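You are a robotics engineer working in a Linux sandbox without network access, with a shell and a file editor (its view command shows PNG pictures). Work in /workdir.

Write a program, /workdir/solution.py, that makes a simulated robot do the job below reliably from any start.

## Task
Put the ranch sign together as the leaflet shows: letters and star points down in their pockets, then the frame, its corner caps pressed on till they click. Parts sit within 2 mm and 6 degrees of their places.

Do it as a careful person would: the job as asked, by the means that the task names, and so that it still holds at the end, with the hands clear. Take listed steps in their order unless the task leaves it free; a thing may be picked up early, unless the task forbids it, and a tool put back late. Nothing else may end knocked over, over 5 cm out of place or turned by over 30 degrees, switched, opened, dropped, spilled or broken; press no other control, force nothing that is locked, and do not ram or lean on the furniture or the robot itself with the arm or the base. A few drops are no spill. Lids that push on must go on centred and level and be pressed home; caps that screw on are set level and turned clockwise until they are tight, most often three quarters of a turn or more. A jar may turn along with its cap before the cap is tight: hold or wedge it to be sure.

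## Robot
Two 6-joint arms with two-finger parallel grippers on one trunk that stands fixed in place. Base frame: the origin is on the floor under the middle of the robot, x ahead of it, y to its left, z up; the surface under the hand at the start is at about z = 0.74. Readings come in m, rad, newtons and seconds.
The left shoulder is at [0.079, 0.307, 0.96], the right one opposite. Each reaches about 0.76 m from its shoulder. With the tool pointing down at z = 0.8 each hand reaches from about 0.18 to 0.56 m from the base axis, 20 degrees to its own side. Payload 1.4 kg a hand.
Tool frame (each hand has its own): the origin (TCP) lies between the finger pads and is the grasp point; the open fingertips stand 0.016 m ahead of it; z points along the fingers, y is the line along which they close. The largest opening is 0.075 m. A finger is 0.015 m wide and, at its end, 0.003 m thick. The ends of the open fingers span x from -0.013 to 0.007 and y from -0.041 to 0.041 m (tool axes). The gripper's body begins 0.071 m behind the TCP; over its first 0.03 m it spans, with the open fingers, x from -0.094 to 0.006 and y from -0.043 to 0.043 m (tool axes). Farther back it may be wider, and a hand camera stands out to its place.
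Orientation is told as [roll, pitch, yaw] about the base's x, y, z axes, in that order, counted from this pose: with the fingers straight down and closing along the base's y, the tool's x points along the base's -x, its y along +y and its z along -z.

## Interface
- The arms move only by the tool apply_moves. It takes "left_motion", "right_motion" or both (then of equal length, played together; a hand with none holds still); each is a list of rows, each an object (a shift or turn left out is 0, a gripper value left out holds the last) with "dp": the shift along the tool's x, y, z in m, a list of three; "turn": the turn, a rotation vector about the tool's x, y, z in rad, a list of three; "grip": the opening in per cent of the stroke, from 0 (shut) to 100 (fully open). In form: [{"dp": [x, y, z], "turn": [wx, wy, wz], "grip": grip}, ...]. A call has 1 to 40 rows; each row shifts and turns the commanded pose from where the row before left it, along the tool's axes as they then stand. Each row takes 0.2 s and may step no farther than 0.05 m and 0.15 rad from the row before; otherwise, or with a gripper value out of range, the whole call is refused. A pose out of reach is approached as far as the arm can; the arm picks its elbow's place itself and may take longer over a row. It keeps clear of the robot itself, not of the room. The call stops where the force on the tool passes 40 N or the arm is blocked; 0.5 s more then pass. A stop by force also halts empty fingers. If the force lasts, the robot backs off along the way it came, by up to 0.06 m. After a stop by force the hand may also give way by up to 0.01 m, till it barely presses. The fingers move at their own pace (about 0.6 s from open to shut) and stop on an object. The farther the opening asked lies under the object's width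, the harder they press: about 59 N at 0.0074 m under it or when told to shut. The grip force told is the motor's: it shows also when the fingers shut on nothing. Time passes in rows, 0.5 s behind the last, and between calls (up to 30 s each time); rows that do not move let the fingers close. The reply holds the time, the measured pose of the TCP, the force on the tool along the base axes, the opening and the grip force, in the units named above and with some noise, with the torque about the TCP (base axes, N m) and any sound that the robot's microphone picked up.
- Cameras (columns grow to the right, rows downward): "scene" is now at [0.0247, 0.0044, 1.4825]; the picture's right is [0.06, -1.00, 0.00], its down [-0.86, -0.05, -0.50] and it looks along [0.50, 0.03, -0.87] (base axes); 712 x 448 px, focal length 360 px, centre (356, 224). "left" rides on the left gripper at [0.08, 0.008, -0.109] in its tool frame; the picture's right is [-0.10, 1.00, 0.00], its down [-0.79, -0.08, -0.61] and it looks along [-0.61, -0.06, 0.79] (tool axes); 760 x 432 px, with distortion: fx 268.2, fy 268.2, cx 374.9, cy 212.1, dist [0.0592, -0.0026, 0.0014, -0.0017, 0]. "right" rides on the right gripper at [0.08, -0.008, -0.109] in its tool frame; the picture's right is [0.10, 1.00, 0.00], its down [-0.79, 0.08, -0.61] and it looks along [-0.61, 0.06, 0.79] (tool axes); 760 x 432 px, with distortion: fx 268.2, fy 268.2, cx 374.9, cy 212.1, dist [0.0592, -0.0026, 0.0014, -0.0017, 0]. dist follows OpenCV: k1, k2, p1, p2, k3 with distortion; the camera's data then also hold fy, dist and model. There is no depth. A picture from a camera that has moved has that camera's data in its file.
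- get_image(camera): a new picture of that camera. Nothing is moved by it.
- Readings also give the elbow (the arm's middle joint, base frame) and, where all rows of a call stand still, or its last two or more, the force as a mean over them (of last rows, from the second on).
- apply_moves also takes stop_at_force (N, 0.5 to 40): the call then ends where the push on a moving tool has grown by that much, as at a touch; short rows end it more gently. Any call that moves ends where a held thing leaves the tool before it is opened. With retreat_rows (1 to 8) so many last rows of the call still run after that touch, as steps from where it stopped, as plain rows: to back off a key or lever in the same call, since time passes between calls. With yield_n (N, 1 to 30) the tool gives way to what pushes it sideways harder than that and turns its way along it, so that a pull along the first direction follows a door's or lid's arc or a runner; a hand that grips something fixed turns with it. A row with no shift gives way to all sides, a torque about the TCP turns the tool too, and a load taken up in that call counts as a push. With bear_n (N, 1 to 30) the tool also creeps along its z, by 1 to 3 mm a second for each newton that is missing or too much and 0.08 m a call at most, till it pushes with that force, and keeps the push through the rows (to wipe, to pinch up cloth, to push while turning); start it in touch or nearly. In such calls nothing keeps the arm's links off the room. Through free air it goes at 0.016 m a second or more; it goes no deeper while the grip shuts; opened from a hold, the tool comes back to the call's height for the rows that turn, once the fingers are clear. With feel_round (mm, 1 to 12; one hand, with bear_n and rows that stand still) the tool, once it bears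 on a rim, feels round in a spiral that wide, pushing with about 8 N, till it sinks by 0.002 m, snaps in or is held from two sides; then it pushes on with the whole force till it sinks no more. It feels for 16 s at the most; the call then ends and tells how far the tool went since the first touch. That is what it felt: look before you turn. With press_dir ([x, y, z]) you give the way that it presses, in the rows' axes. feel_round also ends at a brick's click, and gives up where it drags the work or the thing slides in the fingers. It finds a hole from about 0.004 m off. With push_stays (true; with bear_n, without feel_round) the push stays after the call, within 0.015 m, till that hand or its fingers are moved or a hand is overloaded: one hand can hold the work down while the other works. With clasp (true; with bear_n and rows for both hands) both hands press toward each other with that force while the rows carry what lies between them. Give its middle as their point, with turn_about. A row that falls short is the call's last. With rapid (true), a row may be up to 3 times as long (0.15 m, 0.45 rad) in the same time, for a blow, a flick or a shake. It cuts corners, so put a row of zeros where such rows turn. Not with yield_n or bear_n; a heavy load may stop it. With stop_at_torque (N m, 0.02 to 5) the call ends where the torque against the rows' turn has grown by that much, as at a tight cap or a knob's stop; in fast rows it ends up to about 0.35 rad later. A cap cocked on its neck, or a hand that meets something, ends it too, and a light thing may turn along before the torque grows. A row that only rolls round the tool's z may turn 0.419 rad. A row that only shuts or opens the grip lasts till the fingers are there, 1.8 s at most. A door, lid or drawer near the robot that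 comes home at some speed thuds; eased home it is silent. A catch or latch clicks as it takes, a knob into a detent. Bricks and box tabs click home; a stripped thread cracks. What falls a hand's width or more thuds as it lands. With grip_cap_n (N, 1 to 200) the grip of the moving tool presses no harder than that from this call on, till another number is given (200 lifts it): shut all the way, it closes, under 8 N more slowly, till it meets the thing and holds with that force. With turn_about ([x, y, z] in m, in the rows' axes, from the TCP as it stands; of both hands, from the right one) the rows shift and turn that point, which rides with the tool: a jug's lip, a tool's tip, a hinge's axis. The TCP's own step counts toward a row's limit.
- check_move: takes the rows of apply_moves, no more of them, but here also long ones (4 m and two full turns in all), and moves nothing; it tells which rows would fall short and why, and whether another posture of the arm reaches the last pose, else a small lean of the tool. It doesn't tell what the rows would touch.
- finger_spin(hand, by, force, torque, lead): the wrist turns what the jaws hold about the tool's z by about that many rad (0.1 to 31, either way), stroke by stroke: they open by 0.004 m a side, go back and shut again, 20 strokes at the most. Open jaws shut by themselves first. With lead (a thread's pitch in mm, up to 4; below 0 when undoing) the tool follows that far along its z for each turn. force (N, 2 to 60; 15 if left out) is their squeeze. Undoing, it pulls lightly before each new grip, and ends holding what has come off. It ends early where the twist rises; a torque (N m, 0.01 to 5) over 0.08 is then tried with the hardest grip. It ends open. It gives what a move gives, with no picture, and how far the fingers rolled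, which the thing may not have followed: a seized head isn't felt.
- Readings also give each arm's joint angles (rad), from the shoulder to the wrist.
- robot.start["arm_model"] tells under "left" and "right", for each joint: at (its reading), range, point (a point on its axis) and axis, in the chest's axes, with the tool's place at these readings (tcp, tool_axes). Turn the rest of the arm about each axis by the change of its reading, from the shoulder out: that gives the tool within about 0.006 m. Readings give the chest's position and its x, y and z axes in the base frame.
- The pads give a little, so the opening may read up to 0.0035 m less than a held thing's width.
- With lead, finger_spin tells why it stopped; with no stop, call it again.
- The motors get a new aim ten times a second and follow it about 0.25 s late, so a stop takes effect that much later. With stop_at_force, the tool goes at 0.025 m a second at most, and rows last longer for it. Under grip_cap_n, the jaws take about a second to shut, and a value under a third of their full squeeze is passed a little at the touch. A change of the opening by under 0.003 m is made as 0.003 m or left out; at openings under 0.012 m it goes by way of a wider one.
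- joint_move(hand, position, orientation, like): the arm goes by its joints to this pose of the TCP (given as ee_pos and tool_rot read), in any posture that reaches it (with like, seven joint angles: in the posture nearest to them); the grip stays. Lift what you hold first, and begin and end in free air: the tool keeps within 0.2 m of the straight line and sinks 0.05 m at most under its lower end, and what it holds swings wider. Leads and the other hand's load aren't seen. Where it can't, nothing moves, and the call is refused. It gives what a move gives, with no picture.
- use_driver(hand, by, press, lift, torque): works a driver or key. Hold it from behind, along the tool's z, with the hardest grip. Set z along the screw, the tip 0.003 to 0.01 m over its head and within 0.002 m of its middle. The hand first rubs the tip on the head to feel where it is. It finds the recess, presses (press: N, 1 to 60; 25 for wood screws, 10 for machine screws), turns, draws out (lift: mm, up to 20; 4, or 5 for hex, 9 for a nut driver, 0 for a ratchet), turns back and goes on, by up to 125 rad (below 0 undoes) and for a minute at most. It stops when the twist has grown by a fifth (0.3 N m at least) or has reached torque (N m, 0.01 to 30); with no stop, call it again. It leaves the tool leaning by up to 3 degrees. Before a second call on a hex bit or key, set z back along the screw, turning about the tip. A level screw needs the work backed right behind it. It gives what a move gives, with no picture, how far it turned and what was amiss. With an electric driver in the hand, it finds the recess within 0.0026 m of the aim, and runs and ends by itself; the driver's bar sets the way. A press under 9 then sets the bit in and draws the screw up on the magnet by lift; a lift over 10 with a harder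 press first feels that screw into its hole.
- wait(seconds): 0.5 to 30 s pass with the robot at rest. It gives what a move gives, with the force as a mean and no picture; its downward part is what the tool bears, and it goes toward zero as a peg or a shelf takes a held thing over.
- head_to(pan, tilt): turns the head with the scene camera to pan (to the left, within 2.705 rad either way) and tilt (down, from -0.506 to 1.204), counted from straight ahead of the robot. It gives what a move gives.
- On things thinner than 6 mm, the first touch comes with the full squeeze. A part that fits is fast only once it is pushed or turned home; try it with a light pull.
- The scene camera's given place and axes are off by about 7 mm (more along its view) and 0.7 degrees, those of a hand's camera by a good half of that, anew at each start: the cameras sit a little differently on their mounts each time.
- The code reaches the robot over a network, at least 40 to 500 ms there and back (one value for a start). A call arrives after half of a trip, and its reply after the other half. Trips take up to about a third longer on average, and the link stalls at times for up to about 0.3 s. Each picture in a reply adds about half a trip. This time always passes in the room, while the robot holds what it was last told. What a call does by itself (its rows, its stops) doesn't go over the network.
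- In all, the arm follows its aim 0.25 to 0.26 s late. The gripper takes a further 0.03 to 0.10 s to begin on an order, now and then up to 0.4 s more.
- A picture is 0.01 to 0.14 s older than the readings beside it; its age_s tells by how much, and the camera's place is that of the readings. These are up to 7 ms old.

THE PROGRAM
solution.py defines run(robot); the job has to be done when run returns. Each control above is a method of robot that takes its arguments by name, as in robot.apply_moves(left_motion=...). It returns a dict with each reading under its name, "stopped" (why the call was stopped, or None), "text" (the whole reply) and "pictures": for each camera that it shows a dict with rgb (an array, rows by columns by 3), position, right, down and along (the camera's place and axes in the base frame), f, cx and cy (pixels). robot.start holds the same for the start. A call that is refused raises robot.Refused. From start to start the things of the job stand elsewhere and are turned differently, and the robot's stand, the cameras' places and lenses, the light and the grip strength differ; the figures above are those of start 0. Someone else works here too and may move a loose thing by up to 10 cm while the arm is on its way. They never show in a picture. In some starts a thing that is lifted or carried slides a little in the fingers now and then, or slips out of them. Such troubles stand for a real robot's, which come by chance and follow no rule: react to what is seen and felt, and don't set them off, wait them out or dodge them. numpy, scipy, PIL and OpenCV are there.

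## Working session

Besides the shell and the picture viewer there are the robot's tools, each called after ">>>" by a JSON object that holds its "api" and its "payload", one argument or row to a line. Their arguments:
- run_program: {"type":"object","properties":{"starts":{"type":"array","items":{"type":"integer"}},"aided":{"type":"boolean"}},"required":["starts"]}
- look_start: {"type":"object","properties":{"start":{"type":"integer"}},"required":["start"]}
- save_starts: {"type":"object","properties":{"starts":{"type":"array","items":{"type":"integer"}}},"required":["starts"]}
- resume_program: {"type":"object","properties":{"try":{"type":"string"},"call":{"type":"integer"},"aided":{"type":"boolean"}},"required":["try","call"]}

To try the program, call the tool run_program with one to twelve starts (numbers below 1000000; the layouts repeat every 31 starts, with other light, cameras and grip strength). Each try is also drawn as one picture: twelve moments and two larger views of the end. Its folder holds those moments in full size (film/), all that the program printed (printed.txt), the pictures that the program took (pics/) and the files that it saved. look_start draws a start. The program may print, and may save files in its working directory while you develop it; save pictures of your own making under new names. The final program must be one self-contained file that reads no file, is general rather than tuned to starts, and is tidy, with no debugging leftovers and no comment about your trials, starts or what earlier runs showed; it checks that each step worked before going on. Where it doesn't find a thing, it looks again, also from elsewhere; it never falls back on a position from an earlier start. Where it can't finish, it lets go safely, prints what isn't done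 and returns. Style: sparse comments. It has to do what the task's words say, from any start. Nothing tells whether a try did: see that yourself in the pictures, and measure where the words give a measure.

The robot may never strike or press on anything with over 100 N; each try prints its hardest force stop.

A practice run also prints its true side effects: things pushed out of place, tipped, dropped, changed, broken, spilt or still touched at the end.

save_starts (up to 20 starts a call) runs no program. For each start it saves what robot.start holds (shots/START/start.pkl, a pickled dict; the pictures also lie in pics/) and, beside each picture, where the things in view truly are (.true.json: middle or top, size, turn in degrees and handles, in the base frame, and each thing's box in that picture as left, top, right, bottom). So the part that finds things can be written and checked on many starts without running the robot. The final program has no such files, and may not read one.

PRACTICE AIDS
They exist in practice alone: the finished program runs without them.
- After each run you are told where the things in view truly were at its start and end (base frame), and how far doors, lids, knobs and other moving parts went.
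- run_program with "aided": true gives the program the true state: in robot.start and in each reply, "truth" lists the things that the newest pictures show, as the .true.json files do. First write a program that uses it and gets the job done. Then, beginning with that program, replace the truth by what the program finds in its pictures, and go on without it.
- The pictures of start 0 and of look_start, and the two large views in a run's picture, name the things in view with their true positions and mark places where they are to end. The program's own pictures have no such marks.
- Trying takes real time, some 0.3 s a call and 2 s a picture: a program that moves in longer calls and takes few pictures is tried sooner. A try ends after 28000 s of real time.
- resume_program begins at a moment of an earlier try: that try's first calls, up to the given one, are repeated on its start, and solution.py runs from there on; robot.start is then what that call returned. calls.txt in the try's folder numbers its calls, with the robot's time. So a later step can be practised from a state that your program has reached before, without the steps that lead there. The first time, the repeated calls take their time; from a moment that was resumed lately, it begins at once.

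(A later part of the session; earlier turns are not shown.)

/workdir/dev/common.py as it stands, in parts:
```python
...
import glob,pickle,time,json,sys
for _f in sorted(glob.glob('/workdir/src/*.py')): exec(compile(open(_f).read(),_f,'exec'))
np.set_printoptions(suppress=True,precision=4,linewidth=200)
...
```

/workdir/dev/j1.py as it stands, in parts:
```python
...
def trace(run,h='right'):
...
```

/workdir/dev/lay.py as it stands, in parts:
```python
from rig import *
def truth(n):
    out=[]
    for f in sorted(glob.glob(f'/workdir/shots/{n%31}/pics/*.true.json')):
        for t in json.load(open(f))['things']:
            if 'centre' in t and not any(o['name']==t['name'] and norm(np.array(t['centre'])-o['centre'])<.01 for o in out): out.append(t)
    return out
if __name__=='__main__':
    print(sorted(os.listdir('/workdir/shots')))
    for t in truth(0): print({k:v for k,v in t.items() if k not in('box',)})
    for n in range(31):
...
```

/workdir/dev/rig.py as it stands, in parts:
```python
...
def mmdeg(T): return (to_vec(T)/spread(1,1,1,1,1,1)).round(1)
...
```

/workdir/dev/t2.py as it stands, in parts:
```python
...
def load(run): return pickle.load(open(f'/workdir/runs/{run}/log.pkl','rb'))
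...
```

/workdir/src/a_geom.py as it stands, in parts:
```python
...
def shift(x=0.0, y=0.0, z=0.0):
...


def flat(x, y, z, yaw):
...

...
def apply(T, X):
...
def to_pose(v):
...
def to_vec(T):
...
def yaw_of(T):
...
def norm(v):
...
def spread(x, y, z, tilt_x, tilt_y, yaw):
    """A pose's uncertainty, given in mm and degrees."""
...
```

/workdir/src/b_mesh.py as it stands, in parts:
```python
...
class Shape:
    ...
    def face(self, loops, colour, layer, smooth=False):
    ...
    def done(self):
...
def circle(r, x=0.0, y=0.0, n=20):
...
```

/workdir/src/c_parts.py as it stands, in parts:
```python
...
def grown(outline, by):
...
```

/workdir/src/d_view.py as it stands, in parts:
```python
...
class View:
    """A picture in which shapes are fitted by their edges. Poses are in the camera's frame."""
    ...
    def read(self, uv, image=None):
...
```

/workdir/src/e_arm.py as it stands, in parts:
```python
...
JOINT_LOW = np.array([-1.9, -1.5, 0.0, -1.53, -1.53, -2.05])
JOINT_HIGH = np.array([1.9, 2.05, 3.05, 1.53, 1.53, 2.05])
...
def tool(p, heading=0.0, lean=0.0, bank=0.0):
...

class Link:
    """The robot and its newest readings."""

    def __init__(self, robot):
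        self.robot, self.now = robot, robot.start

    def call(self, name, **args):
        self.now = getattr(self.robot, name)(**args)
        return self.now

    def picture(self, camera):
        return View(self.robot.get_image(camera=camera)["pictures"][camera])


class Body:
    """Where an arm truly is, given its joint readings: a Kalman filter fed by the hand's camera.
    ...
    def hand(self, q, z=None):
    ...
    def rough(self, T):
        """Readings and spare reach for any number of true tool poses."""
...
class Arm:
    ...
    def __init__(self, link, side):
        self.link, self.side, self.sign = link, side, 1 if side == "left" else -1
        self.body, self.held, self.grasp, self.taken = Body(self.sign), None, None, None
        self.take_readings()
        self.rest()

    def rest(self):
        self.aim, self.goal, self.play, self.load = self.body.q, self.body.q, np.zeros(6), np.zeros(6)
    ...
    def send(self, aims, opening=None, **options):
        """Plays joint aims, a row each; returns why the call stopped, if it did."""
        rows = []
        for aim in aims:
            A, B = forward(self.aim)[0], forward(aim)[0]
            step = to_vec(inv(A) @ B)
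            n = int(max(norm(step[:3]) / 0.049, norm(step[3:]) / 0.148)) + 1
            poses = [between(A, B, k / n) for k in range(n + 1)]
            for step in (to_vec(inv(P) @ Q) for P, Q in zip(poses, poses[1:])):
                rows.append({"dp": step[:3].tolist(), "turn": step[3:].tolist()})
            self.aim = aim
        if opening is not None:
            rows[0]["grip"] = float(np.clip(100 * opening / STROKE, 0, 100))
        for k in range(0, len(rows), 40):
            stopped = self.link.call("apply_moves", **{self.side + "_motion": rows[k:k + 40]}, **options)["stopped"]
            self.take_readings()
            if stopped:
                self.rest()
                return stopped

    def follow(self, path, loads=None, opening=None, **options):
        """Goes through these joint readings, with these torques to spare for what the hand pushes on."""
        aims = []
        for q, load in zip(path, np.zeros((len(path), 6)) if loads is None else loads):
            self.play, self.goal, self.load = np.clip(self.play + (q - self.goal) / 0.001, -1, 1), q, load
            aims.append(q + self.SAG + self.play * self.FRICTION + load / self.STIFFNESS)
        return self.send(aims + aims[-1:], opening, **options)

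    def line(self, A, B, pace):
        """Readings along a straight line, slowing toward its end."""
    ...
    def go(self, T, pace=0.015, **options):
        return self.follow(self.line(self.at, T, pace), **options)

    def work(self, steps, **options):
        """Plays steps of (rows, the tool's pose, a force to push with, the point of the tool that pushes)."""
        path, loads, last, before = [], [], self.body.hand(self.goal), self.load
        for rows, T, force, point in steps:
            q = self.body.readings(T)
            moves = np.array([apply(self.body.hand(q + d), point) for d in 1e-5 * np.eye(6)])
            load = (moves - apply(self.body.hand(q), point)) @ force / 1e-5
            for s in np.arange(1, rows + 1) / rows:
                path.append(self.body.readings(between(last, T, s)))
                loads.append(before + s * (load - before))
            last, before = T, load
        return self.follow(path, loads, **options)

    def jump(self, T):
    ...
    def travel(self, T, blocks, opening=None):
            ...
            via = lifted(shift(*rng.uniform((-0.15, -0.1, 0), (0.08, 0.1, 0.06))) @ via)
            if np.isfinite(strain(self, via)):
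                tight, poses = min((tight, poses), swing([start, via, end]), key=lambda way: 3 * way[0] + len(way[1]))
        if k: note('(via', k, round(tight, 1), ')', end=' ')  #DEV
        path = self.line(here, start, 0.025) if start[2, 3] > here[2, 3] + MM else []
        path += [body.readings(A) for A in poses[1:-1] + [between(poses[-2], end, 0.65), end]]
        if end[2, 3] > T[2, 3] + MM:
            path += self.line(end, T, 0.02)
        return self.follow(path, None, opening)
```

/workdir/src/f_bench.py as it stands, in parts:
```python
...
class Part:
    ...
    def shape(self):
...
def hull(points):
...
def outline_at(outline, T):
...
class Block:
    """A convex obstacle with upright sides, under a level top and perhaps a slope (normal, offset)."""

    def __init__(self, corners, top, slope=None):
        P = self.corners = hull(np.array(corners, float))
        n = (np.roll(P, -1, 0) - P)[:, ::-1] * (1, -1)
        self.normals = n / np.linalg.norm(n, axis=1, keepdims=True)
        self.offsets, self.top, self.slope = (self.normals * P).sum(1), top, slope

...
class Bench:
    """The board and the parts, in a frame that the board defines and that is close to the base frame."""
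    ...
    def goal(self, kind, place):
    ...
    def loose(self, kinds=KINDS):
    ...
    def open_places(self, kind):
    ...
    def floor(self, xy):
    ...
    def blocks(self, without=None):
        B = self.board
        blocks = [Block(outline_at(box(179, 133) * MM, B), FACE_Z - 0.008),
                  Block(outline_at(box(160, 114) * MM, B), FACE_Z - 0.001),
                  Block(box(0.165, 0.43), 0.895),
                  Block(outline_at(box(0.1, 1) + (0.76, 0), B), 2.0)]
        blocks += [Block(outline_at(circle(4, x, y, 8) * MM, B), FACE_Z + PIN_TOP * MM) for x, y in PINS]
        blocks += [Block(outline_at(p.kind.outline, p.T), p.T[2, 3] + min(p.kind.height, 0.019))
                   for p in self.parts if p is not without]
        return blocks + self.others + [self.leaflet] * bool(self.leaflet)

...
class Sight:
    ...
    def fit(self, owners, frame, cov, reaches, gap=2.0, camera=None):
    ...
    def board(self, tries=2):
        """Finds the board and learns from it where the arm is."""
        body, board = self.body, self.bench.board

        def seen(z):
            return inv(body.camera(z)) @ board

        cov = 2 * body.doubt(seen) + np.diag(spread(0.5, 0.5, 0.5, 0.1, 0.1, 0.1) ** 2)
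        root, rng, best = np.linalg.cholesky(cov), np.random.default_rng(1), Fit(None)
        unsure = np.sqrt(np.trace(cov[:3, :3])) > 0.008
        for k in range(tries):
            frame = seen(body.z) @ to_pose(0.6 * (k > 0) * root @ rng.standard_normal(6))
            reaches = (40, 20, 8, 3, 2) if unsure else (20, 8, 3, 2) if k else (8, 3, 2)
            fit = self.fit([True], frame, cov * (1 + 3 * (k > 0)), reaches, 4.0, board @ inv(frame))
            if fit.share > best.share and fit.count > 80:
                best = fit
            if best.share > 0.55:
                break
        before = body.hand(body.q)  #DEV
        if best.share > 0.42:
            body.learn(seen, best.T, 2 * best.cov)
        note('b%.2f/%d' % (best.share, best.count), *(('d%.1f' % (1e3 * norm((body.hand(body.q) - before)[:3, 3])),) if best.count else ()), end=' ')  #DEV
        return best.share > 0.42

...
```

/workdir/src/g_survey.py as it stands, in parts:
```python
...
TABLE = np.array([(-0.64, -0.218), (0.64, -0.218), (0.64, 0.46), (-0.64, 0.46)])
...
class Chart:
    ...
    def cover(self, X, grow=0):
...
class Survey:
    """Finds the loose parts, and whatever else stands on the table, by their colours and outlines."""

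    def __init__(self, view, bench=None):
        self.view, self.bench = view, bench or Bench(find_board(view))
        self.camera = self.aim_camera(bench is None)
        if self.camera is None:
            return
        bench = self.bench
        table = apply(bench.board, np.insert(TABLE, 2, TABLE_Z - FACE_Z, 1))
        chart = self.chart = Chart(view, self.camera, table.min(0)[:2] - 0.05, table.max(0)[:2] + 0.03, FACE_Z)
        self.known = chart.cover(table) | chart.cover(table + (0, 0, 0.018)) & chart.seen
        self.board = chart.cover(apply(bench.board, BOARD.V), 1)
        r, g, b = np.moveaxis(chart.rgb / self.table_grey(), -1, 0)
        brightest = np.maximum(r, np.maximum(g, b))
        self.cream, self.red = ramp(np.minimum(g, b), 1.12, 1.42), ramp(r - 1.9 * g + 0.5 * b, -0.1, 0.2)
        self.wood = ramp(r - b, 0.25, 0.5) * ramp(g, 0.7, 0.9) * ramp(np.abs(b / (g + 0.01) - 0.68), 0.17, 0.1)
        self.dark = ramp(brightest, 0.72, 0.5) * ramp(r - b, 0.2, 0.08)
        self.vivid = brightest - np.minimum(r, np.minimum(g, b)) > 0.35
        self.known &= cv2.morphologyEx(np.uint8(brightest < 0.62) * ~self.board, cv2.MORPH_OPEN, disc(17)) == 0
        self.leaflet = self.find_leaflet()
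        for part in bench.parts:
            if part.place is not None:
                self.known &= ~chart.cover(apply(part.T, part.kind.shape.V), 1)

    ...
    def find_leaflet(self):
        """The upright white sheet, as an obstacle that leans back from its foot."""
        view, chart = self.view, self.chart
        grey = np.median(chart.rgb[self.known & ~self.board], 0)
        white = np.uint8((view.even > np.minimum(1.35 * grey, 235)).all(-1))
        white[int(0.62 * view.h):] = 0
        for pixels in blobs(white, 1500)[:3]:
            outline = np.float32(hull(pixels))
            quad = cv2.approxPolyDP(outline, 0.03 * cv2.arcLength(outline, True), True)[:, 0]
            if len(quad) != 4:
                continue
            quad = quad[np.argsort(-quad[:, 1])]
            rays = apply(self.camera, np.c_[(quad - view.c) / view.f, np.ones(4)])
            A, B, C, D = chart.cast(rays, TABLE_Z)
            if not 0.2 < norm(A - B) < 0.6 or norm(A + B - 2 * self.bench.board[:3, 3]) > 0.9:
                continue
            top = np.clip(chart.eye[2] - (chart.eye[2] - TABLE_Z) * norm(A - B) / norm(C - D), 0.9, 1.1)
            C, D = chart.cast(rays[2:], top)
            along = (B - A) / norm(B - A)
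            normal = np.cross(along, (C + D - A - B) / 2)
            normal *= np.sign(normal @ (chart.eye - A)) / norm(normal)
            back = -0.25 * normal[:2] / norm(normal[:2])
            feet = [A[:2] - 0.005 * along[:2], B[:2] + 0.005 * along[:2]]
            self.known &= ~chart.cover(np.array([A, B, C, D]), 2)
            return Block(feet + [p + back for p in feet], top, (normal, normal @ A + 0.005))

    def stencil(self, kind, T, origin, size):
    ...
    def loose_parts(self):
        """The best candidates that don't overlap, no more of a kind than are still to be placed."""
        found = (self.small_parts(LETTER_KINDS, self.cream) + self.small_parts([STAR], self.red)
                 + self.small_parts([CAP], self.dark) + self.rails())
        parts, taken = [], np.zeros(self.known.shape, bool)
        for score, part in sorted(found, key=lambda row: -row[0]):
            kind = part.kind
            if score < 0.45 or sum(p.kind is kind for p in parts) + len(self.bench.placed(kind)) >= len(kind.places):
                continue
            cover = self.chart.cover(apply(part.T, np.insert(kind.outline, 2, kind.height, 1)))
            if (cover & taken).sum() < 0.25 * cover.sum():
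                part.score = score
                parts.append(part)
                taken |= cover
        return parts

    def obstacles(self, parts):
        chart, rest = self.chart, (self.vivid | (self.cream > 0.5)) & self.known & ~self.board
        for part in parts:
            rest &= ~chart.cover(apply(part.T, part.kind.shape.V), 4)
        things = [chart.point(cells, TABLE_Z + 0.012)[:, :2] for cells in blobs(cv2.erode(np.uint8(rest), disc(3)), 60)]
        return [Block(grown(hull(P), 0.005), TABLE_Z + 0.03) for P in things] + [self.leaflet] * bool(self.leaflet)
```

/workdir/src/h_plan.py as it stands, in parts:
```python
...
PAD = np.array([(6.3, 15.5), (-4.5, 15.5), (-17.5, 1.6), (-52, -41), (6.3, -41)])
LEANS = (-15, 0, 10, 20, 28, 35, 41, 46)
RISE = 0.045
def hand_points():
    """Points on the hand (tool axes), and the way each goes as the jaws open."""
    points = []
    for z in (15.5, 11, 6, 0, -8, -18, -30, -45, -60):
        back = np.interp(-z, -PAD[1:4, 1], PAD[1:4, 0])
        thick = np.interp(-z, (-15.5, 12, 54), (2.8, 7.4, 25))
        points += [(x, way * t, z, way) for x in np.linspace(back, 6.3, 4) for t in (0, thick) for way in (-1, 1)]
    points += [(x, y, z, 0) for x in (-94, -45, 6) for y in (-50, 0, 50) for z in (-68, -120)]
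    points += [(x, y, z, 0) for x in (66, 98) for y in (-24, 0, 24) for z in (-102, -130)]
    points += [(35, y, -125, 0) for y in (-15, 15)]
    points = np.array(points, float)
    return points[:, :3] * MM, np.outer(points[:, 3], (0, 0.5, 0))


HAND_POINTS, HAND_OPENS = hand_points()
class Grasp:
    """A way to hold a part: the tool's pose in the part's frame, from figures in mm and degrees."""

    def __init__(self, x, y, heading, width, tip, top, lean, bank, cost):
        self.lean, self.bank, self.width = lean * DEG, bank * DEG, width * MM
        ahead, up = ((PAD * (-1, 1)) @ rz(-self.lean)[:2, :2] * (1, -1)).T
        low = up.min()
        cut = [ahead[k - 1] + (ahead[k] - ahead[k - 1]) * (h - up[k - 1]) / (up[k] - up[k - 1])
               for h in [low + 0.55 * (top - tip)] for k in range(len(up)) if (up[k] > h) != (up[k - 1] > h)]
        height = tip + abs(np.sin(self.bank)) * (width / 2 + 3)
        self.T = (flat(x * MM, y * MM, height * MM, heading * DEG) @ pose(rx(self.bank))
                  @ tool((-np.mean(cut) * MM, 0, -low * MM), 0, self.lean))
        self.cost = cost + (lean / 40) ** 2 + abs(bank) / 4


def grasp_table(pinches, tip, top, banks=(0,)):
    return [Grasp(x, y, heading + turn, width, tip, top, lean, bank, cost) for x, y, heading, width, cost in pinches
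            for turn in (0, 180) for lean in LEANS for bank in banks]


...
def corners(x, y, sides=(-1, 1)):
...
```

```bash
cd /workdir/src; python - <<'E'
def sub(p,*pairs):
    s=open(p).read()
    for a,b in pairs:
        assert s.count(a)==1,(p,a,s.count(a)); s=s.replace(a,b)
    open(p,'w').write(s)
sub('f_bench.py',("""        unsure = np.sqrt(np.trace(cov[:3, :3])) > 0.008
""","""        owners = [True] + [p for p in self.bench.parts if p.place is not None]
        unsure = np.sqrt(np.trace(cov[:3, :3])) > 0.008
"""),("self.fit([True], frame","self.fit(owners, frame"))
sub('g_survey.py',("def __init__(self, view, bench=None):","def __init__(self, view, bench=None, hands=()):"),
("""        self.leaflet = self.find_leaflet()
""","""        bench.leaflet = self.find_leaflet() or bench.leaflet
        if bench.leaflet:
            self.known &= ~chart.cover(bench.leaflet.sheet, 2)
        for points in hands:
            self.known &= ~chart.cover(points, 3)
"""),
("""            self.known &= ~chart.cover(np.array([A, B, C, D]), 2)
            return Block(feet + [p + back for p in feet], top, (normal, normal @ A + 0.005))
""","""            block = Block(feet + [p + back for p in feet], top, (normal, normal @ A + 0.005))
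            block.sheet = np.array([A, B, C, D])
            return block
"""),
("""        return [Block(grown(hull(P), 0.005), TABLE_Z + 0.03) for P in things] + [self.leaflet] * bool(self.leaflet)""",
"""        return [Block(grown(hull(P), 0.003), TABLE_Z + 0.045) for P in things]"""),
("part.score = score\n","part.score = score  #DEV\n"))
sub('e_arm.py',('''        """Plays joint aims, a row each; returns why the call stopped, if it did."""''','''        """Plays joint aims, a row each."""'''),
("""                self.rest()
                return stopped
""","""                self.rest()
                raise Trouble(stopped)
"""),
("""class Link:""","""class Trouble(Exception):
    \"\"\"A step that went wrong.\"\"\"


class Link:"""),
("return self.send(aims + aims[-1:], opening, **options)","self.send(aims + aims[-1:], opening, **options)"),
("return self.follow(self.line(self.at, T, pace), **options)","self.follow(self.line(self.at, T, pace), **options)"),
("return self.follow(path, loads, **options)","self.follow(path, loads, **options)"),
("        return self.follow(path, None, opening)\n","""        self.follow(path, None, opening)
        if norm((self.at - T)[:3, 3]) > 0.015:
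            note('(resync', mmdeg(inv(T) @ self.at), ')')  #DEV
            self.jump(T)
"""))
s=open('h_plan.py').read()
s=s[:s.index('def grasp_table')]
s=s.replace("def __init__(self, x, y, heading, width, tip, top, lean, bank, cost):\n        self.lean, self.bank, self.width = lean * DEG, bank * DEG, width * MM","def __init__(self, x, y, heading, width, cost, tip, top, lean):\n        self.lean, self.width, self.cost = lean * DEG, width * MM, cost + (lean / 45) ** 2")
s=s.replace("""        height = tip + abs(np.sin(self.bank)) * (width / 2 + 3)
        self.T = (flat(x * MM, y * MM, height * MM, heading * DEG) @ pose(rx(self.bank))
                  @ tool((-np.mean(cut) * MM, 0, -low * MM), 0, self.lean))
        self.cost = cost + (lean / 40) ** 2 + abs(bank) / 4
""","""        self.pinch = np.array([x, y, (tip + top) / 2]) * MM
        self.T = flat(x * MM, y * MM, tip * MM, heading * DEG) @ tool((-np.mean(cut) * MM, 0, -low * MM), 0, self.lean)

    def squeezed(self, seen):
        \"\"\"The part's pose in the tool's frame once the pads have centred it and turned it square.\"\"\"
        ideal = inv(self.T)
        point, turn = apply(seen, self.pinch), to_vec(seen @ self.T)[4]
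        point[1] = apply(ideal, self.pinch)[1]
        return pose(ry(turn) @ ideal[:3, :3], point) @ shift(*-self.pinch)
""")
s=s.replace("""    points += [(35, y, -125, 0) for y in (-15, 15)]
""","""    points += [(35, y, -125, 0) for y in (-15, 15)] + [(x, y, -185, 0) for x, y in circle(48, -44, 0, 6)]
""")
s+='''def grasp_table(pinches, tip, top, turns=(0, 180)):
    return [Grasp(x, y, heading + turn, width, cost, tip - 2.5 * (lean > 38), top, lean)
            for x, y, heading, width, cost in pinches for turn in turns for lean in LEANS]


UPRIGHTS = [(0, 0, 90, 40, 0), (14.5, 0, 0, 52, 0.6), (-14.5, 0, 0, 52, 0.6)]
GRASPS = {kind: grasp_table(pinches, 7.5, 18) for kind, pinches in zip(LETTER_KINDS, (
    [(-1, 10, 90, 38, 0.2), (-14.5, 0, 0, 52, 0.6)],
    [(-s * 1.9, -19.8, 90 + s * 15.1, 40.5, 0.3) for s in (-1, 1)],
    UPRIGHTS, [(0, 13, 90, 40, 0.4), (0, -13, 90, 40, 0.4), (0, 0, 0, 52, 0)], UPRIGHTS))}
GRASPS[STAR] = grasp_table([(-s * 1.5, -3.5, 90 + s * 17.7, 20.8, 0) for s in (-1, 1)], 8.5, 17)
GRASPS[SHORT] = grasp_table([(-40, 0, 0, 22, 0), (-65, 0, 0, 22, 0.6)], 6, 16, [0])
GRASPS[LONG] = grasp_table([(-85, 0, 0, 22, 0), (-110, 0, 0, 22, 0.8)], 6, 16, [0])
GRASPS[CAP] = grasp_table([(0, 0, 0, 19.8, 0)], 5.5, 12, [0])


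class Entry:
    """A way into a pocket: tilted, one corner first, which then slides against its walls (mm and degrees).

    The part rises from that corner steeply in the direction across, and gently in the direction along.
    """

    def __init__(self, corner, across, along, steep=10, off=3.5):
        self.point, self.across, self.along = (np.array([*v, 0.0]) for v in (np.array(corner) * MM, across, along))
        slope = (steep * self.across + 4 * self.along) * DEG
        self.tilt, self.off = np.array([slope[1], -slope[0], 0]), off * MM
        self.hover, self.cost = self.pose(1, 1, 14, 1), 0
        self.stations = np.array([self.pose(1, 1, -1, 1), np.eye(4)])

    def pose(self, across, along, height, tilt, yaw=0.0):
        """The part's pose in its place's frame; height is the corner's, above the board's face."""
        spot = self.point + self.off * (across * self.across + along * self.along) + (0, 0, (POCKET + height) * MM)
        return to_pose(np.r_[spot, tilt * self.tilt + (0, 0, yaw * DEG)]) @ shift(*-self.point)


class Threading:
    """A way onto a pin, for the hole whose mouth is at this point of the part (mm and degrees)."""

    def __init__(self, x, z, top, pitch=0, bank=0):
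        self.point, self.top, self.pitch, self.bank = np.array([x, 0, z]) * MM, top * MM, pitch * DEG, bank * DEG
        self.depth = top - z if abs(bank) <= 5 else 5
        self.hover, self.cost = self.pose(0, 0, 10, 1), abs(bank) / 4 + (abs(bank) > 5)
        self.stations = np.array([self.pose(0, 0, 0, 1), self.pose(0, 0, -self.depth, 0)])

    def pose(self, x, y, height, tilt, yaw=0.0):
        """The part's pose in its place's frame; height is the mouth's, above the pin's top."""
        spot = (self.point[0] + x * MM, y * MM, self.top + height * MM)
        return pose(rz(yaw) @ ry(-tilt * self.pitch) @ rx(self.bank), spot) @ shift(*-self.point)


def corner_entries(x, y, signs=((-1, -1), (-1, 1), (1, -1), (1, 1))):
    return [Entry((a * x, b * y), (-a, 0), (0, -b)) for a, b in signs]


BANKS = (0, 3, -3, 5, -5, 9, -9, 13, -13, 17, -17)
ENTRIES = dict(zip(LETTER_KINDS, (
    corner_entries(20, 26, [(-1, -1), (-1, 1)]) + corner_entries(18, 19, [(1, 1)]),
    [Entry((a * x, -26 * b), (-0.966 * a, -0.26), (-0.26 * a * b, 0.966 * b))
     for a in (-1, 1) for x, b in ((21, 1), (7, -1))],
    corner_entries(20, 26, [(-1, -1), (1, 1)]), corner_entries(20, 18), corner_entries(20, 26))))
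ENTRIES[STAR] = [Entry((0, -23), (0, 1), (0, 0), 12, 7)]
ENTRIES[SHORT] = [Threading(-103, 0, PIN_TOP, 3, bank) for bank in BANKS]
ENTRIES[LONG] = [Threading(-149, 8, PIN_TOP, 3, bank) for bank in BANKS]
ENTRIES[CAP] = [Threading(0, 0, PIN_TOP - 16)]


# ---------------------------------------------------------------- routes

def room(blocks, T, opening):
    """The hand's clearance at each of these tool poses; what isn't a fingertip is held to a wider berth."""
    X = (HAND_POINTS + HAND_OPENS * np.reshape(opening, (-1, 1, 1))) @ T[:, :3, :3].transpose(0, 2, 1)
    X = X + T[:, None, :3, 3]
    gap, low, high = X[..., 2] - TABLE_Z + 0.002, X.min(1) - 0.02, X.max(1) + 0.02
    for block in blocks:
        near = ((low < (*block.corners.max(0), block.top)) & (high > (*block.corners.min(0), 0))).all(1)
        gap[near] = np.minimum(gap[near], block.gap(X[near]))
    return (gap - 0.004 * (HAND_POINTS[:, 2] < -0.02)).min(1)


def crowding(gap):
    return np.where(gap < -0.001, np.inf, 2 * np.maximum(1 - gap / 0.004, 0) ** 2)


def strain(arm, T, lifts=(0, 0.03)):
    """What it costs the arm to work at these tool poses; infinite where it can't."""
    cost = 0
    for lift in lifts:
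        q, slack = arm.body.rough(shift(z=lift) @ T)
        margin = np.minimum(q - JOINT_LOW, JOINT_HIGH - q).min(-1)
        cost = cost + np.where((slack < 0.004) | (margin < 0.05), np.inf,
                               np.maximum(1 - slack / 0.04, 0) ** 2 + np.maximum(1 - margin / 0.25, 0) ** 2)
    return cost / len(lifts) * 1.5


def twins(kind, T):
    """The poses in which the part looks the same."""
    return np.array([T @ pose(rz(a)) for a in np.arange(0, 2 * np.pi - 1e-6, kind.period or 10 * DEG)])


class Move:
    """One carry of a part: to its place, by one of the entries, or (with no place) to a spot on the way."""

    def __init__(self, part, arm, grasp, start, end, place=None, entries=()):
        self.part, self.arm, self.grasp, self.start, self.end = part, arm, grasp, start, end
        self.place, self.entries = place, entries


class Planner:
    """Weighs all ways to bring a part to a place, directly or set down between for another grasp."""

    RELAY, YAWS = 1.5, 18

    def __init__(self, bench, arms, part, sour):
        self.bench, self.part, self.kind, self.blocks = bench, part, part.kind, bench.blocks(part)
        self.holds = [(arm, grasp) for arm in arms for grasp in GRASPS[part.kind]]
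        self.arms, self.tools = arms, np.array([grasp.T for _, grasp in self.holds])
        self.widths = np.array([grasp.width for _, grasp in self.holds])
        self.own = np.array([grasp.cost + sour[arm, grasp] for arm, grasp in self.holds])
        self.starts = twins(part.kind, part.T)
        self.taking = self.costs(self.starts, 0.008)
        self.ends = [(place, T) for place in bench.open_places(part.kind)
                     for T in twins(part.kind, bench.goal(part.kind, place))]
        self.entering = self.entry_costs()
        self.placing = self.entering.min((1, 2))

    def costs(self, poses, spare=None):
        """The cost of each hold with the part at each pose; with spare, also of the room round the open hand."""
        T = poses.reshape(-1, 4, 4) @ self.tools[:, None]
        cost = np.vstack([strain(arm, half) for arm, half in zip(self.arms, np.split(T, len(self.arms)))])
        if spare is not None:
            h, k = np.nonzero(np.isfinite(cost))
            cost[h, k] += crowding(room(self.blocks, T[h, k], self.widths[h] + spare))
        return cost.reshape(-1, *poses.shape[:-2])

    def entry_costs(self):
        entries, placed = ENTRIES[self.kind], self.bench.placed(self.kind)
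        poses = np.array([[T @ entry.stations for entry in entries] for _, T in self.ends])
        cost = np.maximum(self.costs(poses[:, :, 0], 0), self.costs(poses[:, :, 1], 0.003))
        cost += np.array([entry.cost for entry in entries])
        cost += np.array([(grasp.lean / (32 * DEG)) ** 2 for _, grasp in self.holds])[:, None, None]
        if self.kind is STAR and placed:
            cost += np.array([2.0 * all((place + k) % 5 not in placed for k in (-1, 1)) for place, _ in self.ends])[:, None]
        return cost

    def spots(self):
        """Poses on bare table or board, and how unhandy each is."""
        B, cell = self.bench.board, 0.002
        free = np.zeros((500, 700), np.uint8)

        def cells(X):
            return np.round(outline_at(X, inv(B)) / cell + (350, 250)).astype(np.int32)

        def paint(corners, value):
            cv2.fillConvexPoly(free, cells(corners), value)

        for outline, value in ((TABLE, 1), (box(0.179, 0.133), 0), (box(0.160, 0.114), 1)):
            paint(outline_at(outline, B), value)
        for kind in LETTER_KINDS + [STAR]:
            for T in kind.places:
                paint(hull(outline_at(kind.outline, B @ T)), 0)
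        for block in self.blocks[2:]:
            paint(block.corners, 0)
        paint(box(0.21, 1), 0)
        free = cv2.distanceTransform(free, cv2.DIST_L2, 3) * cell
        grid = np.mgrid[-380:381:40, -180:141:40].reshape(2, -1).T * MM
        middles = [xy for xy in outline_at(grid, B) if free[tuple(cells(xy)[::-1])] > 0.025]
        poses = np.array([[flat(*xy, self.bench.floor(xy), yaw_of(B) + 2 * np.pi * k / self.YAWS)
                           for k in range(self.YAWS)] for xy in middles])
        P = hull(self.kind.outline)
        rim = np.vstack([np.linspace(a, b, 2 + int(norm(b - a) / 0.012)) for a, b in zip(P, np.roll(P, 1, 0))])
        at = cells(rim @ poses[..., :2, :2].swapaxes(-1, -2) + poses[..., None, :2, 3])
        gap = free[at[..., 1].clip(0, 499), at[..., 0].clip(0, 699)].min(-1)
        away = np.linalg.norm(poses[..., :2, 3] - B[:2, 3], axis=-1)
        return poses, np.where(gap < 0.012, np.inf, 2 * np.maximum(1 - gap / 0.028, 0) ** 2 + 2 * away)

    def relay(self):
        """The cheapest start of a route by way of one or two spots: (cost, hold, spot's pose)."""
        poses, unhandy = self.spots()
        cost = self.costs(poses) + unhandy / 2
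        checked, copies = np.zeros(cost.shape, bool), round(2 * np.pi / self.kind.period) if self.kind.period else self.YAWS
        first = self.own + self.taking.min(1) + self.RELAY

        def onward(rest):
            best = (cost + (self.own + rest)[:, None, None]).min(0)
            return np.tile(best.reshape(len(poses), copies, -1).min(1), copies)

        for _ in range(30):
            twice = (cost + onward(self.placing)).min((1, 2)) + 2 * self.RELAY
            total = cost + onward(np.minimum(self.placing, twice)) + first[:, None, None]
            h, spot, yaw = np.unravel_index(total.argmin(), total.shape)
            if checked[h, spot, yaw] or not np.isfinite(total[h, spot, yaw]):
                break
            hs, yaws = np.nonzero(np.isfinite(cost[:, spot]))
            cost[hs, spot, yaws] += crowding(room(self.blocks, poses[spot, yaws] @ self.tools[hs], self.widths[hs] + 0.008))
            checked[:, spot] = True
        return total[h, spot, yaw] if checked[h, spot, yaw] else np.inf, h, poses[spot, yaw]

    def best(self):
        if not np.isfinite(self.taking.min() + self.placing.min()):
            return None
        direct = self.own + self.taking.min(1) + self.placing
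        h = direct.argmin()
        self.total = direct[h]  #DEV
        if direct[h] > (self.own + self.taking.min(1)).min() + (self.own + self.placing).min() + self.RELAY + 0.3:
            cost, hold, spot = self.relay()
            if cost < direct[h]:
                self.total = cost  #DEV
                return Move(self.part, *self.holds[hold], self.starts[self.taking[hold].argmin()], spot)
        if not np.isfinite(direct[h]):
            return None
        k = self.entering[h].min(1).argmin()
        costs = self.entering[h, k]
        entries = [ENTRIES[self.kind][e] for e in np.argsort(costs) if costs[e] < costs.min() + 0.6]
        place, end = self.ends[k]
        return Move(self.part, *self.holds[h], self.starts[self.taking[h].argmin()], end, place, entries)
'''
open('h_plan.py','w').write(s)
E
cd ../dev; python - <<'E'
s=open('common.py').read()
s=s.replace("for _f in sorted","def note(*a,**k): pass\ndef keep_sight(s): pass\ndef mmdeg(T): return (to_vec(T)/spread(1,1,1,1,1,1)).round(1)\nfor _f in sorted")
open('common.py','w').write(s)
E
cat > p1.py <<'E'
from lay import *
from collections import Counter
class FakeArm:
    def __init__(s,side): s.side=side; s.sign=1 if side=='left' else -1; s.body=Body(s.sign)
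S=pickle.load(open(sys.argv[1],'rb')); done=set(); arms=[FakeArm('left'),FakeArm('right')]
for k,p in S.items():
    n=int(k.split('start')[1])%31
    if n in done: continue
    done.add(n); s=Survey(View(p)); b=s.bench; b.parts=[q for q in s.loose_parts() if q.score>.7]; b.others=s.obstacles(b.parts); o=[]; t0=time.time(); moves=0
    for kinds in (LETTER_KINDS,[STAR],[SHORT],[LONG],[CAP]):
        for part in sorted(b.loose(kinds),key=lambda p:(KINDS.index(p.kind),norm((p.T-b.board)[:2,3]))):
            w=part.kind.name[:2]+':'
            for leg in range(4):
                P=Planner(b,arms,part,Counter()); m=P.best()
                if m is None:
                    r=min(norm(part.T[:2,3]-a.body.shoulder[:2]) for a in arms); w+='NONE(take %.1f put %.1f r%.3f)'%(P.taking.min(),P.placing.min(),r); break
                moves+=1; w+='%s%d'%(m.arm.side[0].upper(),round(m.grasp.lean/DEG)); part.T=m.end; part.place=m.place
                if leg==0: c=P.total
                if m.place is not None:
                    w+=('b%d'%round(m.entries[0].bank/DEG) if getattr(m.entries[0],'bank',0) else '')+('(%.0f)'%c if c>6 else ''); break
            if part.place is None and b.open_places(part.kind): part.place=b.open_places(part.kind)[0]; part.T=b.goal(part.kind,part.place)
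            o.append(w)
    print(n,b.board[:2,3].round(2),moves,'%.0fs'%(time.time()-t0),*o)
E
python p1.py surveys.pkl
```

```text
0 [0.48 0.12] 26 2s R:R0L0 A:R10L0 N:R28 C:L0 H:R10 st:R20L0 st:L20 st:R46L10 st:R0L10 st:R46L46(7) sh:L0 sh:L10 lo:L0 lo:L20b3 ca:L41L0 ca:R0 ca:R35 ca:R0L-15
4 [0.38 0.05] 18 1s R:R20 A:R0 N:R0 C:R41R0 H:R0 st:R0 st:R20 st:R20 st:R10 st:R46 sh:L-15 sh:L10 lo:L0 lo:L0 ca:R0 ca:R0 ca:R-15
11 [0.48 0.11] 23 1s R:R0L0 A:R28L0 N:R28 C:L0 H:R10 st:L0 st:R0L20 st:NONE(take inf put 0.4 r0.742) st:R28L0 st:R0L20 sh:L0 sh:L20 lo:L10 lo:L20b3 ca:R-15 ca:L-15 ca:R35 ca:R0L-15
12 [0.38 0.05] 16 1s R:R20 A:R0 N:R0 C:R0 H:R0 st:R10 st:R20 st:NONE(take inf put 0.0 r0.204) st:R10 st:R46 sh:R0 sh:L0 lo:L0 lo:L0 ca:R0 ca:R35 ca:R0
17 [0.49 0.2 ] 22 1s R:R0L0 A:L28 N:L10 C:L0 H:R28 st:L10 st:NONE(take inf put 0.2 r0.734) st:L0 st:R0L10 st:R0L46 sh:L0 sh:L20 lo:L10 lo:L0b5 ca:R35 ca:R35L0 ca:R0L-15 ca:R41
19 [0.49 0.  ] 21 1s R:R35 A:L0 N:R41R10 C:R0 H:R0 st:R28 st:NONE(take inf put 0.9 r0.740) st:R46 st:R41R35 sh:L0 sh:L20R0 lo:L0 lo:L35b5 ca:R0 ca:R28 ca:R46L0 ca:R0L28
2 [0.44 0.05] 21 1s R:R28 A:R10 N:R10 C:R0 H:R0 st:L0 st:R0L10 st:R41L10 st:NONE(take inf put 0.6 r0.714) st:R0L20 sh:L0 sh:L20 lo:L0 lo:L10 ca:R0 ca:R-15 ca:R28 ca:R0L0
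26 [0.48 0.1 ] 21 1s R:R20L-15 A:R35 N:R28 C:L0 H:R10 st:L0 st:L35 st:R0L10 st:R0L20 st:NONE(take inf put 1.8 r0.699) sh:L0 sh:L20 lo:L0 lo:L10b5 ca:R0 ca:L28 ca:R46 ca:R46L-15
6 [0.49 0.  ] 19 1s R:NONE(take inf put 0.0 r0.710) A:NONE(take inf put 0.0 r0.663) N:R10 C:R0 H:R0 st:R28 st:R0L28 st:R28 st:R28 st:R46 sh:L0 sh:L0R0 lo:L0 lo:L28b5 ca:R35 ca:R0 ca:R46 ca:R0L-15
7 [0.55 0.11] 25 2s R:R20L0 A:R20L0 N:L10 C:L10 H:R41R20 st:R35L28 st:R0L28 st:R0L35 st:NONE(take inf put 1.8 r0.729) st:R0L46(6) sh:L10 sh:L28 lo:L10 lo:NONE(take inf put 6.4 r0.700) ca:R0 ca:R-15L0 ca:R41 ca:R35L35
18 [0.48 0.17] 21 1s R:R0L0 A:L10 N:R35 C:L0 H:NONE(take inf put 0.0 r0.687) st:R20L0 st:L10 st:R0L0 st:R0L10 st:R0L46 sh:L0 sh:L10 lo:L10 lo:L10b3 ca:R35 ca:L-15 ca:L28 ca:NONE(take inf put 1.2 r0.714)
29 [0.49 0.1 ] 22 1s R:NONE(take inf put 0.0 r0.700) N:R28 C:R20 H:R10 st:R10L0 st:L20 st:R35L20 st:R10L10 st:R28L46(6) sh:L0 sh:L20 lo:L0 lo:L20b5 ca:R0 ca:R35 ca:R0L0 ca:R0L-15
3 [ 0.43 -0.01] 20 1s R:R20 A:R0 N:R0 C:R10 H:R0 st:R0 st:R0R20 st:R20 st:NONE(take inf put 0.6 r0.660) st:R46 sh:L0 sh:L0R0 lo:L0 lo:L20 ca:R0 ca:R0 ca:R20 ca:R0L0
24 [0.39 0.01] 21 1s R:R10 A:R0 N:R0 C:R-15R0 H:R0 st:R-15 st:R10 st:R10 st:R28 st:R0L20 sh:L-15 sh:L20 lo:L0 lo:L0 ca:R-15 ca:R0 ca:R28 ca:R0L0
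28 [0.43 0.  ] 19 1s A:R0 N:R35 C:R0 H:R0 st:R28 st:R20L0 st:R28 st:R20 st:R46 sh:L0 sh:L28 lo:L0 lo:L20 ca:R0 ca:R0 ca:R-15 ca:R0L0
13 [0.39 0.05] 20 1s R:R-15L0 A:R0 N:R0 C:R0R0 H:R0 st:R46L0 st:R10 st:R10 st:R10 st:R46 sh:L0 sh:L10 lo:L0 lo:L0 ca:R0 ca:R0 ca:R-15
```

```bash
cd /workdir/dev; cat > p2.py <<'E'
from lay import *
b=Bench(flat(.435,0,FACE_Z,-np.pi/2))
for k in range(1,5):
    p=Part(STAR,b.goal(STAR,k)); p.place=k; b.parts.append(p)
bl=b.blocks(); G=b.goal(STAR,0)
for g in GRASPS[STAR][:2*len(LEANS)]:
    print(round(g.lean/DEG),[(room(bl,(G@S@g.T)[None],g.width+sp)*1e3).round(1) for S,sp in zip(ENTRIES[STAR][0].stations,(0,.003))],(room(bl,(G@g.T)[None],g.width)*1e3).round(1))
E
python p2.py; python - <<'E'
import cv2,glob
im=cv2.imread(sorted(glob.glob('/workdir/runs/012_start3/pics/*right.png'))[5]); print(im.shape)
E
```

```text
-15 [array([1.]), array([-2.6])] [-1.2]
0 [array([2.5]), array([-1.3])] [-0.6]
10 [array([3.7]), array([-1.3])] [0.2]
20 [array([4.2]), array([0.5])] [1.]
28 [array([5.]), array([1.2])] [1.6]
35 [array([3.4]), array([-0.7])] [0.5]
41 [array([0.5]), array([-3.3])] [-2.5]
46 [array([-13.1]), array([-8.3])] [-7.7]
-15 [array([1.4]), array([-2.3])] [-0.9]
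0 [array([2.6]), array([-1.2])] [-1.]
10 [array([1.4]), array([-2.2])] [-0.8]
20 [array([1.8]), array([-1.8])] [-1.6]
28 [array([1.7]), array([-2.])] [-0.5]
35 [array([2.3]), array([-1.5])] [-0.]
41 [array([4.6]), array([0.4])] [1.4]
46 [array([11.5]), array([1.3])] [1.3]
(432, 760, 3)
```

```bash
cd /workdir/src; cat > /workdir/dev/ed.py <<'E'
def sub(p,*pairs):
    p='/workdir/src/'+p; s=open(p).read()
    for a,b in pairs:
        assert s.count(a)==1,(p,a,s.count(a)); s=s.replace(a,b)
    open(p,'w').write(s)
E
cd ../dev; python - <<'E'
from ed import sub
sub('f_bench.py',("def __init__(self, corners, top, slope=None):","def __init__(self, corners, top, slope=None, give=0.0):"),
("(self.normals * P).sum(1), top, slope","(self.normals * P).sum(1) - give, top, slope"),
("p.T[2, 3] + min(p.kind.height, 0.019))\n                   for p","p.T[2, 3] + min(p.kind.height, 0.018),\n                         give=0.002 * (p.place is not None)) for p"))
sub('h_plan.py',("LEANS = (-15, 0,","LEANS = (-30, -15, 0,"),
("""    for z in (15.5, 11, 6, 0, -8, -18, -30, -45, -60):
""","""    for z in (15.5, 12, 8, 4, 0, -6, -16, -30, -45, -60):
"""),
("""        points += [(x, way * t, z, way) for x in np.linspace(back, 6.3, 4) for t in (0, thick) for way in (-1, 1)]
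""","""        points += [(x, way * thick, z, way) for x in np.linspace(back, 6.3, 6 if z > -10 else 4) for way in (-1, 1)]
        points += [(x, 0, z, way) for x in (back, 6.3) for way in (-1, 1)]
"""),
("[(-s * 1.5, -3.5, 90 + s * 17.7, 20.8, 0) for s in (-1, 1)], 8.5, 17)","[(-s * 1.7, -2.8, 90 + s * 17.7, 20.8, 0) for s in (-1, 1)], 9, 17)"))
E
python p2.py; python p1.py surveys.pkl
```

```text
-30 [array([1.8]), array([-2.1])] [-1.6]
-15 [array([3.3]), array([-0.3])] [1.1]
0 [array([3.9]), array([0.5])] [2.]
10 [array([5.4]), array([1.6])] [2.]
20 [array([6.8]), array([2.8])] [3.3]
28 [array([6.4]), array([3.])] [3.5]
35 [array([4.7]), array([1.1])] [2.2]
41 [array([1.9]), array([-1.6])] [-1.]
46 [array([-12.7]), array([-7.6])] [-7.2]
-30 [array([2.2]), array([-1.8])] [-0.5]
-15 [array([3.9]), array([-0.2])] [0.3]
0 [array([3.1]), array([-0.4])] [1.1]
10 [array([4.]), array([0.3])] [1.2]
20 [array([2.9]), array([-0.6])] [0.9]
28 [array([3.5]), array([-0.1])] [0.7]
35 [array([4.]), array([0.6])] [1.4]
41 [array([6.2]), array([1.9])] [1.9]
46 [array([12.2]), array([1.8])] [1.8]
0 [0.48 0.12] 26 2s R:R0L0 A:R10L0 N:R28 C:L0 H:R10 st:R20L0 st:L20 st:R46L10 st:R0L10 st:R46L10 sh:L0 sh:L10 lo:L0 lo:L20b3 ca:L41L0 ca:R0 ca:R35 ca:R0L-15
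4 [0.38 0.05] 19 1s R:R20 A:R0 N:R0 C:L-30L0 H:R0 st:R0 st:R20 st:R20 st:R10 st:R28L20 sh:L-15 sh:L10 lo:L0 lo:L0 ca:R0 ca:R0 ca:R-15
11 [0.48 0.11] 23 1s R:R0L0 A:R28L0 N:R28 C:L0 H:R10 st:L0 st:R0L20 st:NONE(take inf put 0.4 r0.742) st:R28L0 st:R0L20 sh:L0 sh:L20 lo:L10 lo:L20b3 ca:R-15 ca:L-15 ca:R35 ca:R0L-15
12 [0.38 0.05] 19 1s R:R20 A:R0 N:R0 C:R0 H:R0 st:R10 st:R20 st:R-30L10 st:R10 st:R28L20 sh:R0 sh:L0 lo:L0 lo:L0 ca:R0 ca:R35 ca:R0
17 [0.49 0.2 ] 22 1s R:R0L0 A:L28 N:L10 C:L0 H:R28 st:L10 st:NONE(take inf put 0.2 r0.734) st:L0 st:R0L10 st:R0L10 sh:L0 sh:L20 lo:L10 lo:L0b5 ca:R35 ca:R35L0 ca:R0L-15 ca:R41
19 [0.49 0.  ] 21 2s R:R35 A:L0 N:R41R10 C:R0 H:R0 st:R28 st:NONE(take inf put 0.9 r0.740) st:R41 st:R41R28 sh:L0 sh:L20R0 lo:L0 lo:L35b5 ca:R0 ca:R28 ca:R46L0 ca:R0L28
2 [0.44 0.05] 20 1s R:R28 A:R10 N:R10 C:R0 H:R0 st:L0 st:L10 st:R-30L10 st:NONE(take inf put 0.2 r0.714) st:R0L20 sh:L0 sh:L20 lo:L0 lo:L10 ca:R0 ca:R-15 ca:R28 ca:R0L0
26 [0.48 0.1 ] 21 1s R:R20L-15 A:R28 N:R28 C:L0 H:R10 st:L0 st:L20 st:R0L10 st:R0L20 st:NONE(take inf put 0.6 r0.699) sh:L0 sh:L20 lo:L0 lo:L10b5 ca:R0 ca:L28 ca:R46 ca:R46L-15
6 [0.49 0.  ] 18 1s R:NONE(take inf put 0.0 r0.710) A:NONE(take inf put 0.0 r0.663) N:R10 C:R0 H:R0 st:R28 st:R41 st:R28 st:R28 st:R41 sh:L0 sh:L0R0 lo:L0 lo:L28b5 ca:R35 ca:R0 ca:R46 ca:R0L-15
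7 [0.55 0.11] 25 2s R:R20L0 A:R20L0 N:L10 C:L10 H:R41R20 st:R35L28 st:R0L28 st:R0L28 st:NONE(take inf put 1.2 r0.729) st:R0L41 sh:L10 sh:L28 lo:L10 lo:NONE(take inf put 6.4 r0.700) ca:R0 ca:R-15L0 ca:R41 ca:R35L35
18 [0.48 0.17] 21 1s R:R0L0 A:L10 N:R35 C:L0 H:NONE(take inf put 0.0 r0.687) st:R20L0 st:L10 st:R0L0 st:R0L10 st:R0L10 sh:L0 sh:L10 lo:L10 lo:L10b3 ca:R35 ca:L-15 ca:L28 ca:NONE(take inf put 1.2 r0.714)
29 [0.49 0.1 ] 22 1s R:NONE(take inf put 0.0 r0.700) N:R28 C:R20 H:R10 st:R10L0 st:L20 st:R35L-15 st:R10L10 st:R28L41 sh:L0 sh:L20 lo:L0 lo:L20b5 ca:R0 ca:R35 ca:R0L0 ca:R0L-15
3 [ 0.43 -0.01] 20 1s R:R20 A:R0 N:R0 C:R10 H:R0 st:R0 st:R20 st:R0 st:NONE(take inf put 0.4 r0.660) st:R20R20 sh:L0 sh:L0R0 lo:L0 lo:L20 ca:R0 ca:R0 ca:R20 ca:R0L0
24 [0.39 0.01] 20 1s R:R10 A:R0 N:R0 C:R-30 H:R0 st:R-15 st:R10 st:R10 st:R20 st:R0L20 sh:L-15 sh:L20 lo:L0 lo:L0 ca:R-15 ca:R0 ca:R28 ca:R0L0
28 [0.43 0.  ] 19 1s A:R0 N:R35 C:R0 H:R0 st:R28 st:R20 st:R28 st:R0 st:R20R20 sh:L0 sh:L28 lo:L0 lo:L20 ca:R0 ca:R0 ca:R-15 ca:R0L0
13 [0.39 0.05] 19 1s R:R-30 A:R0 N:R0 C:R0R0 H:R0 st:R-30 st:R20 st:R0 st:R20 st:R28R20 sh:L0 sh:L10 lo:L0 lo:L0 ca:R0 ca:R0 ca:R-15
```

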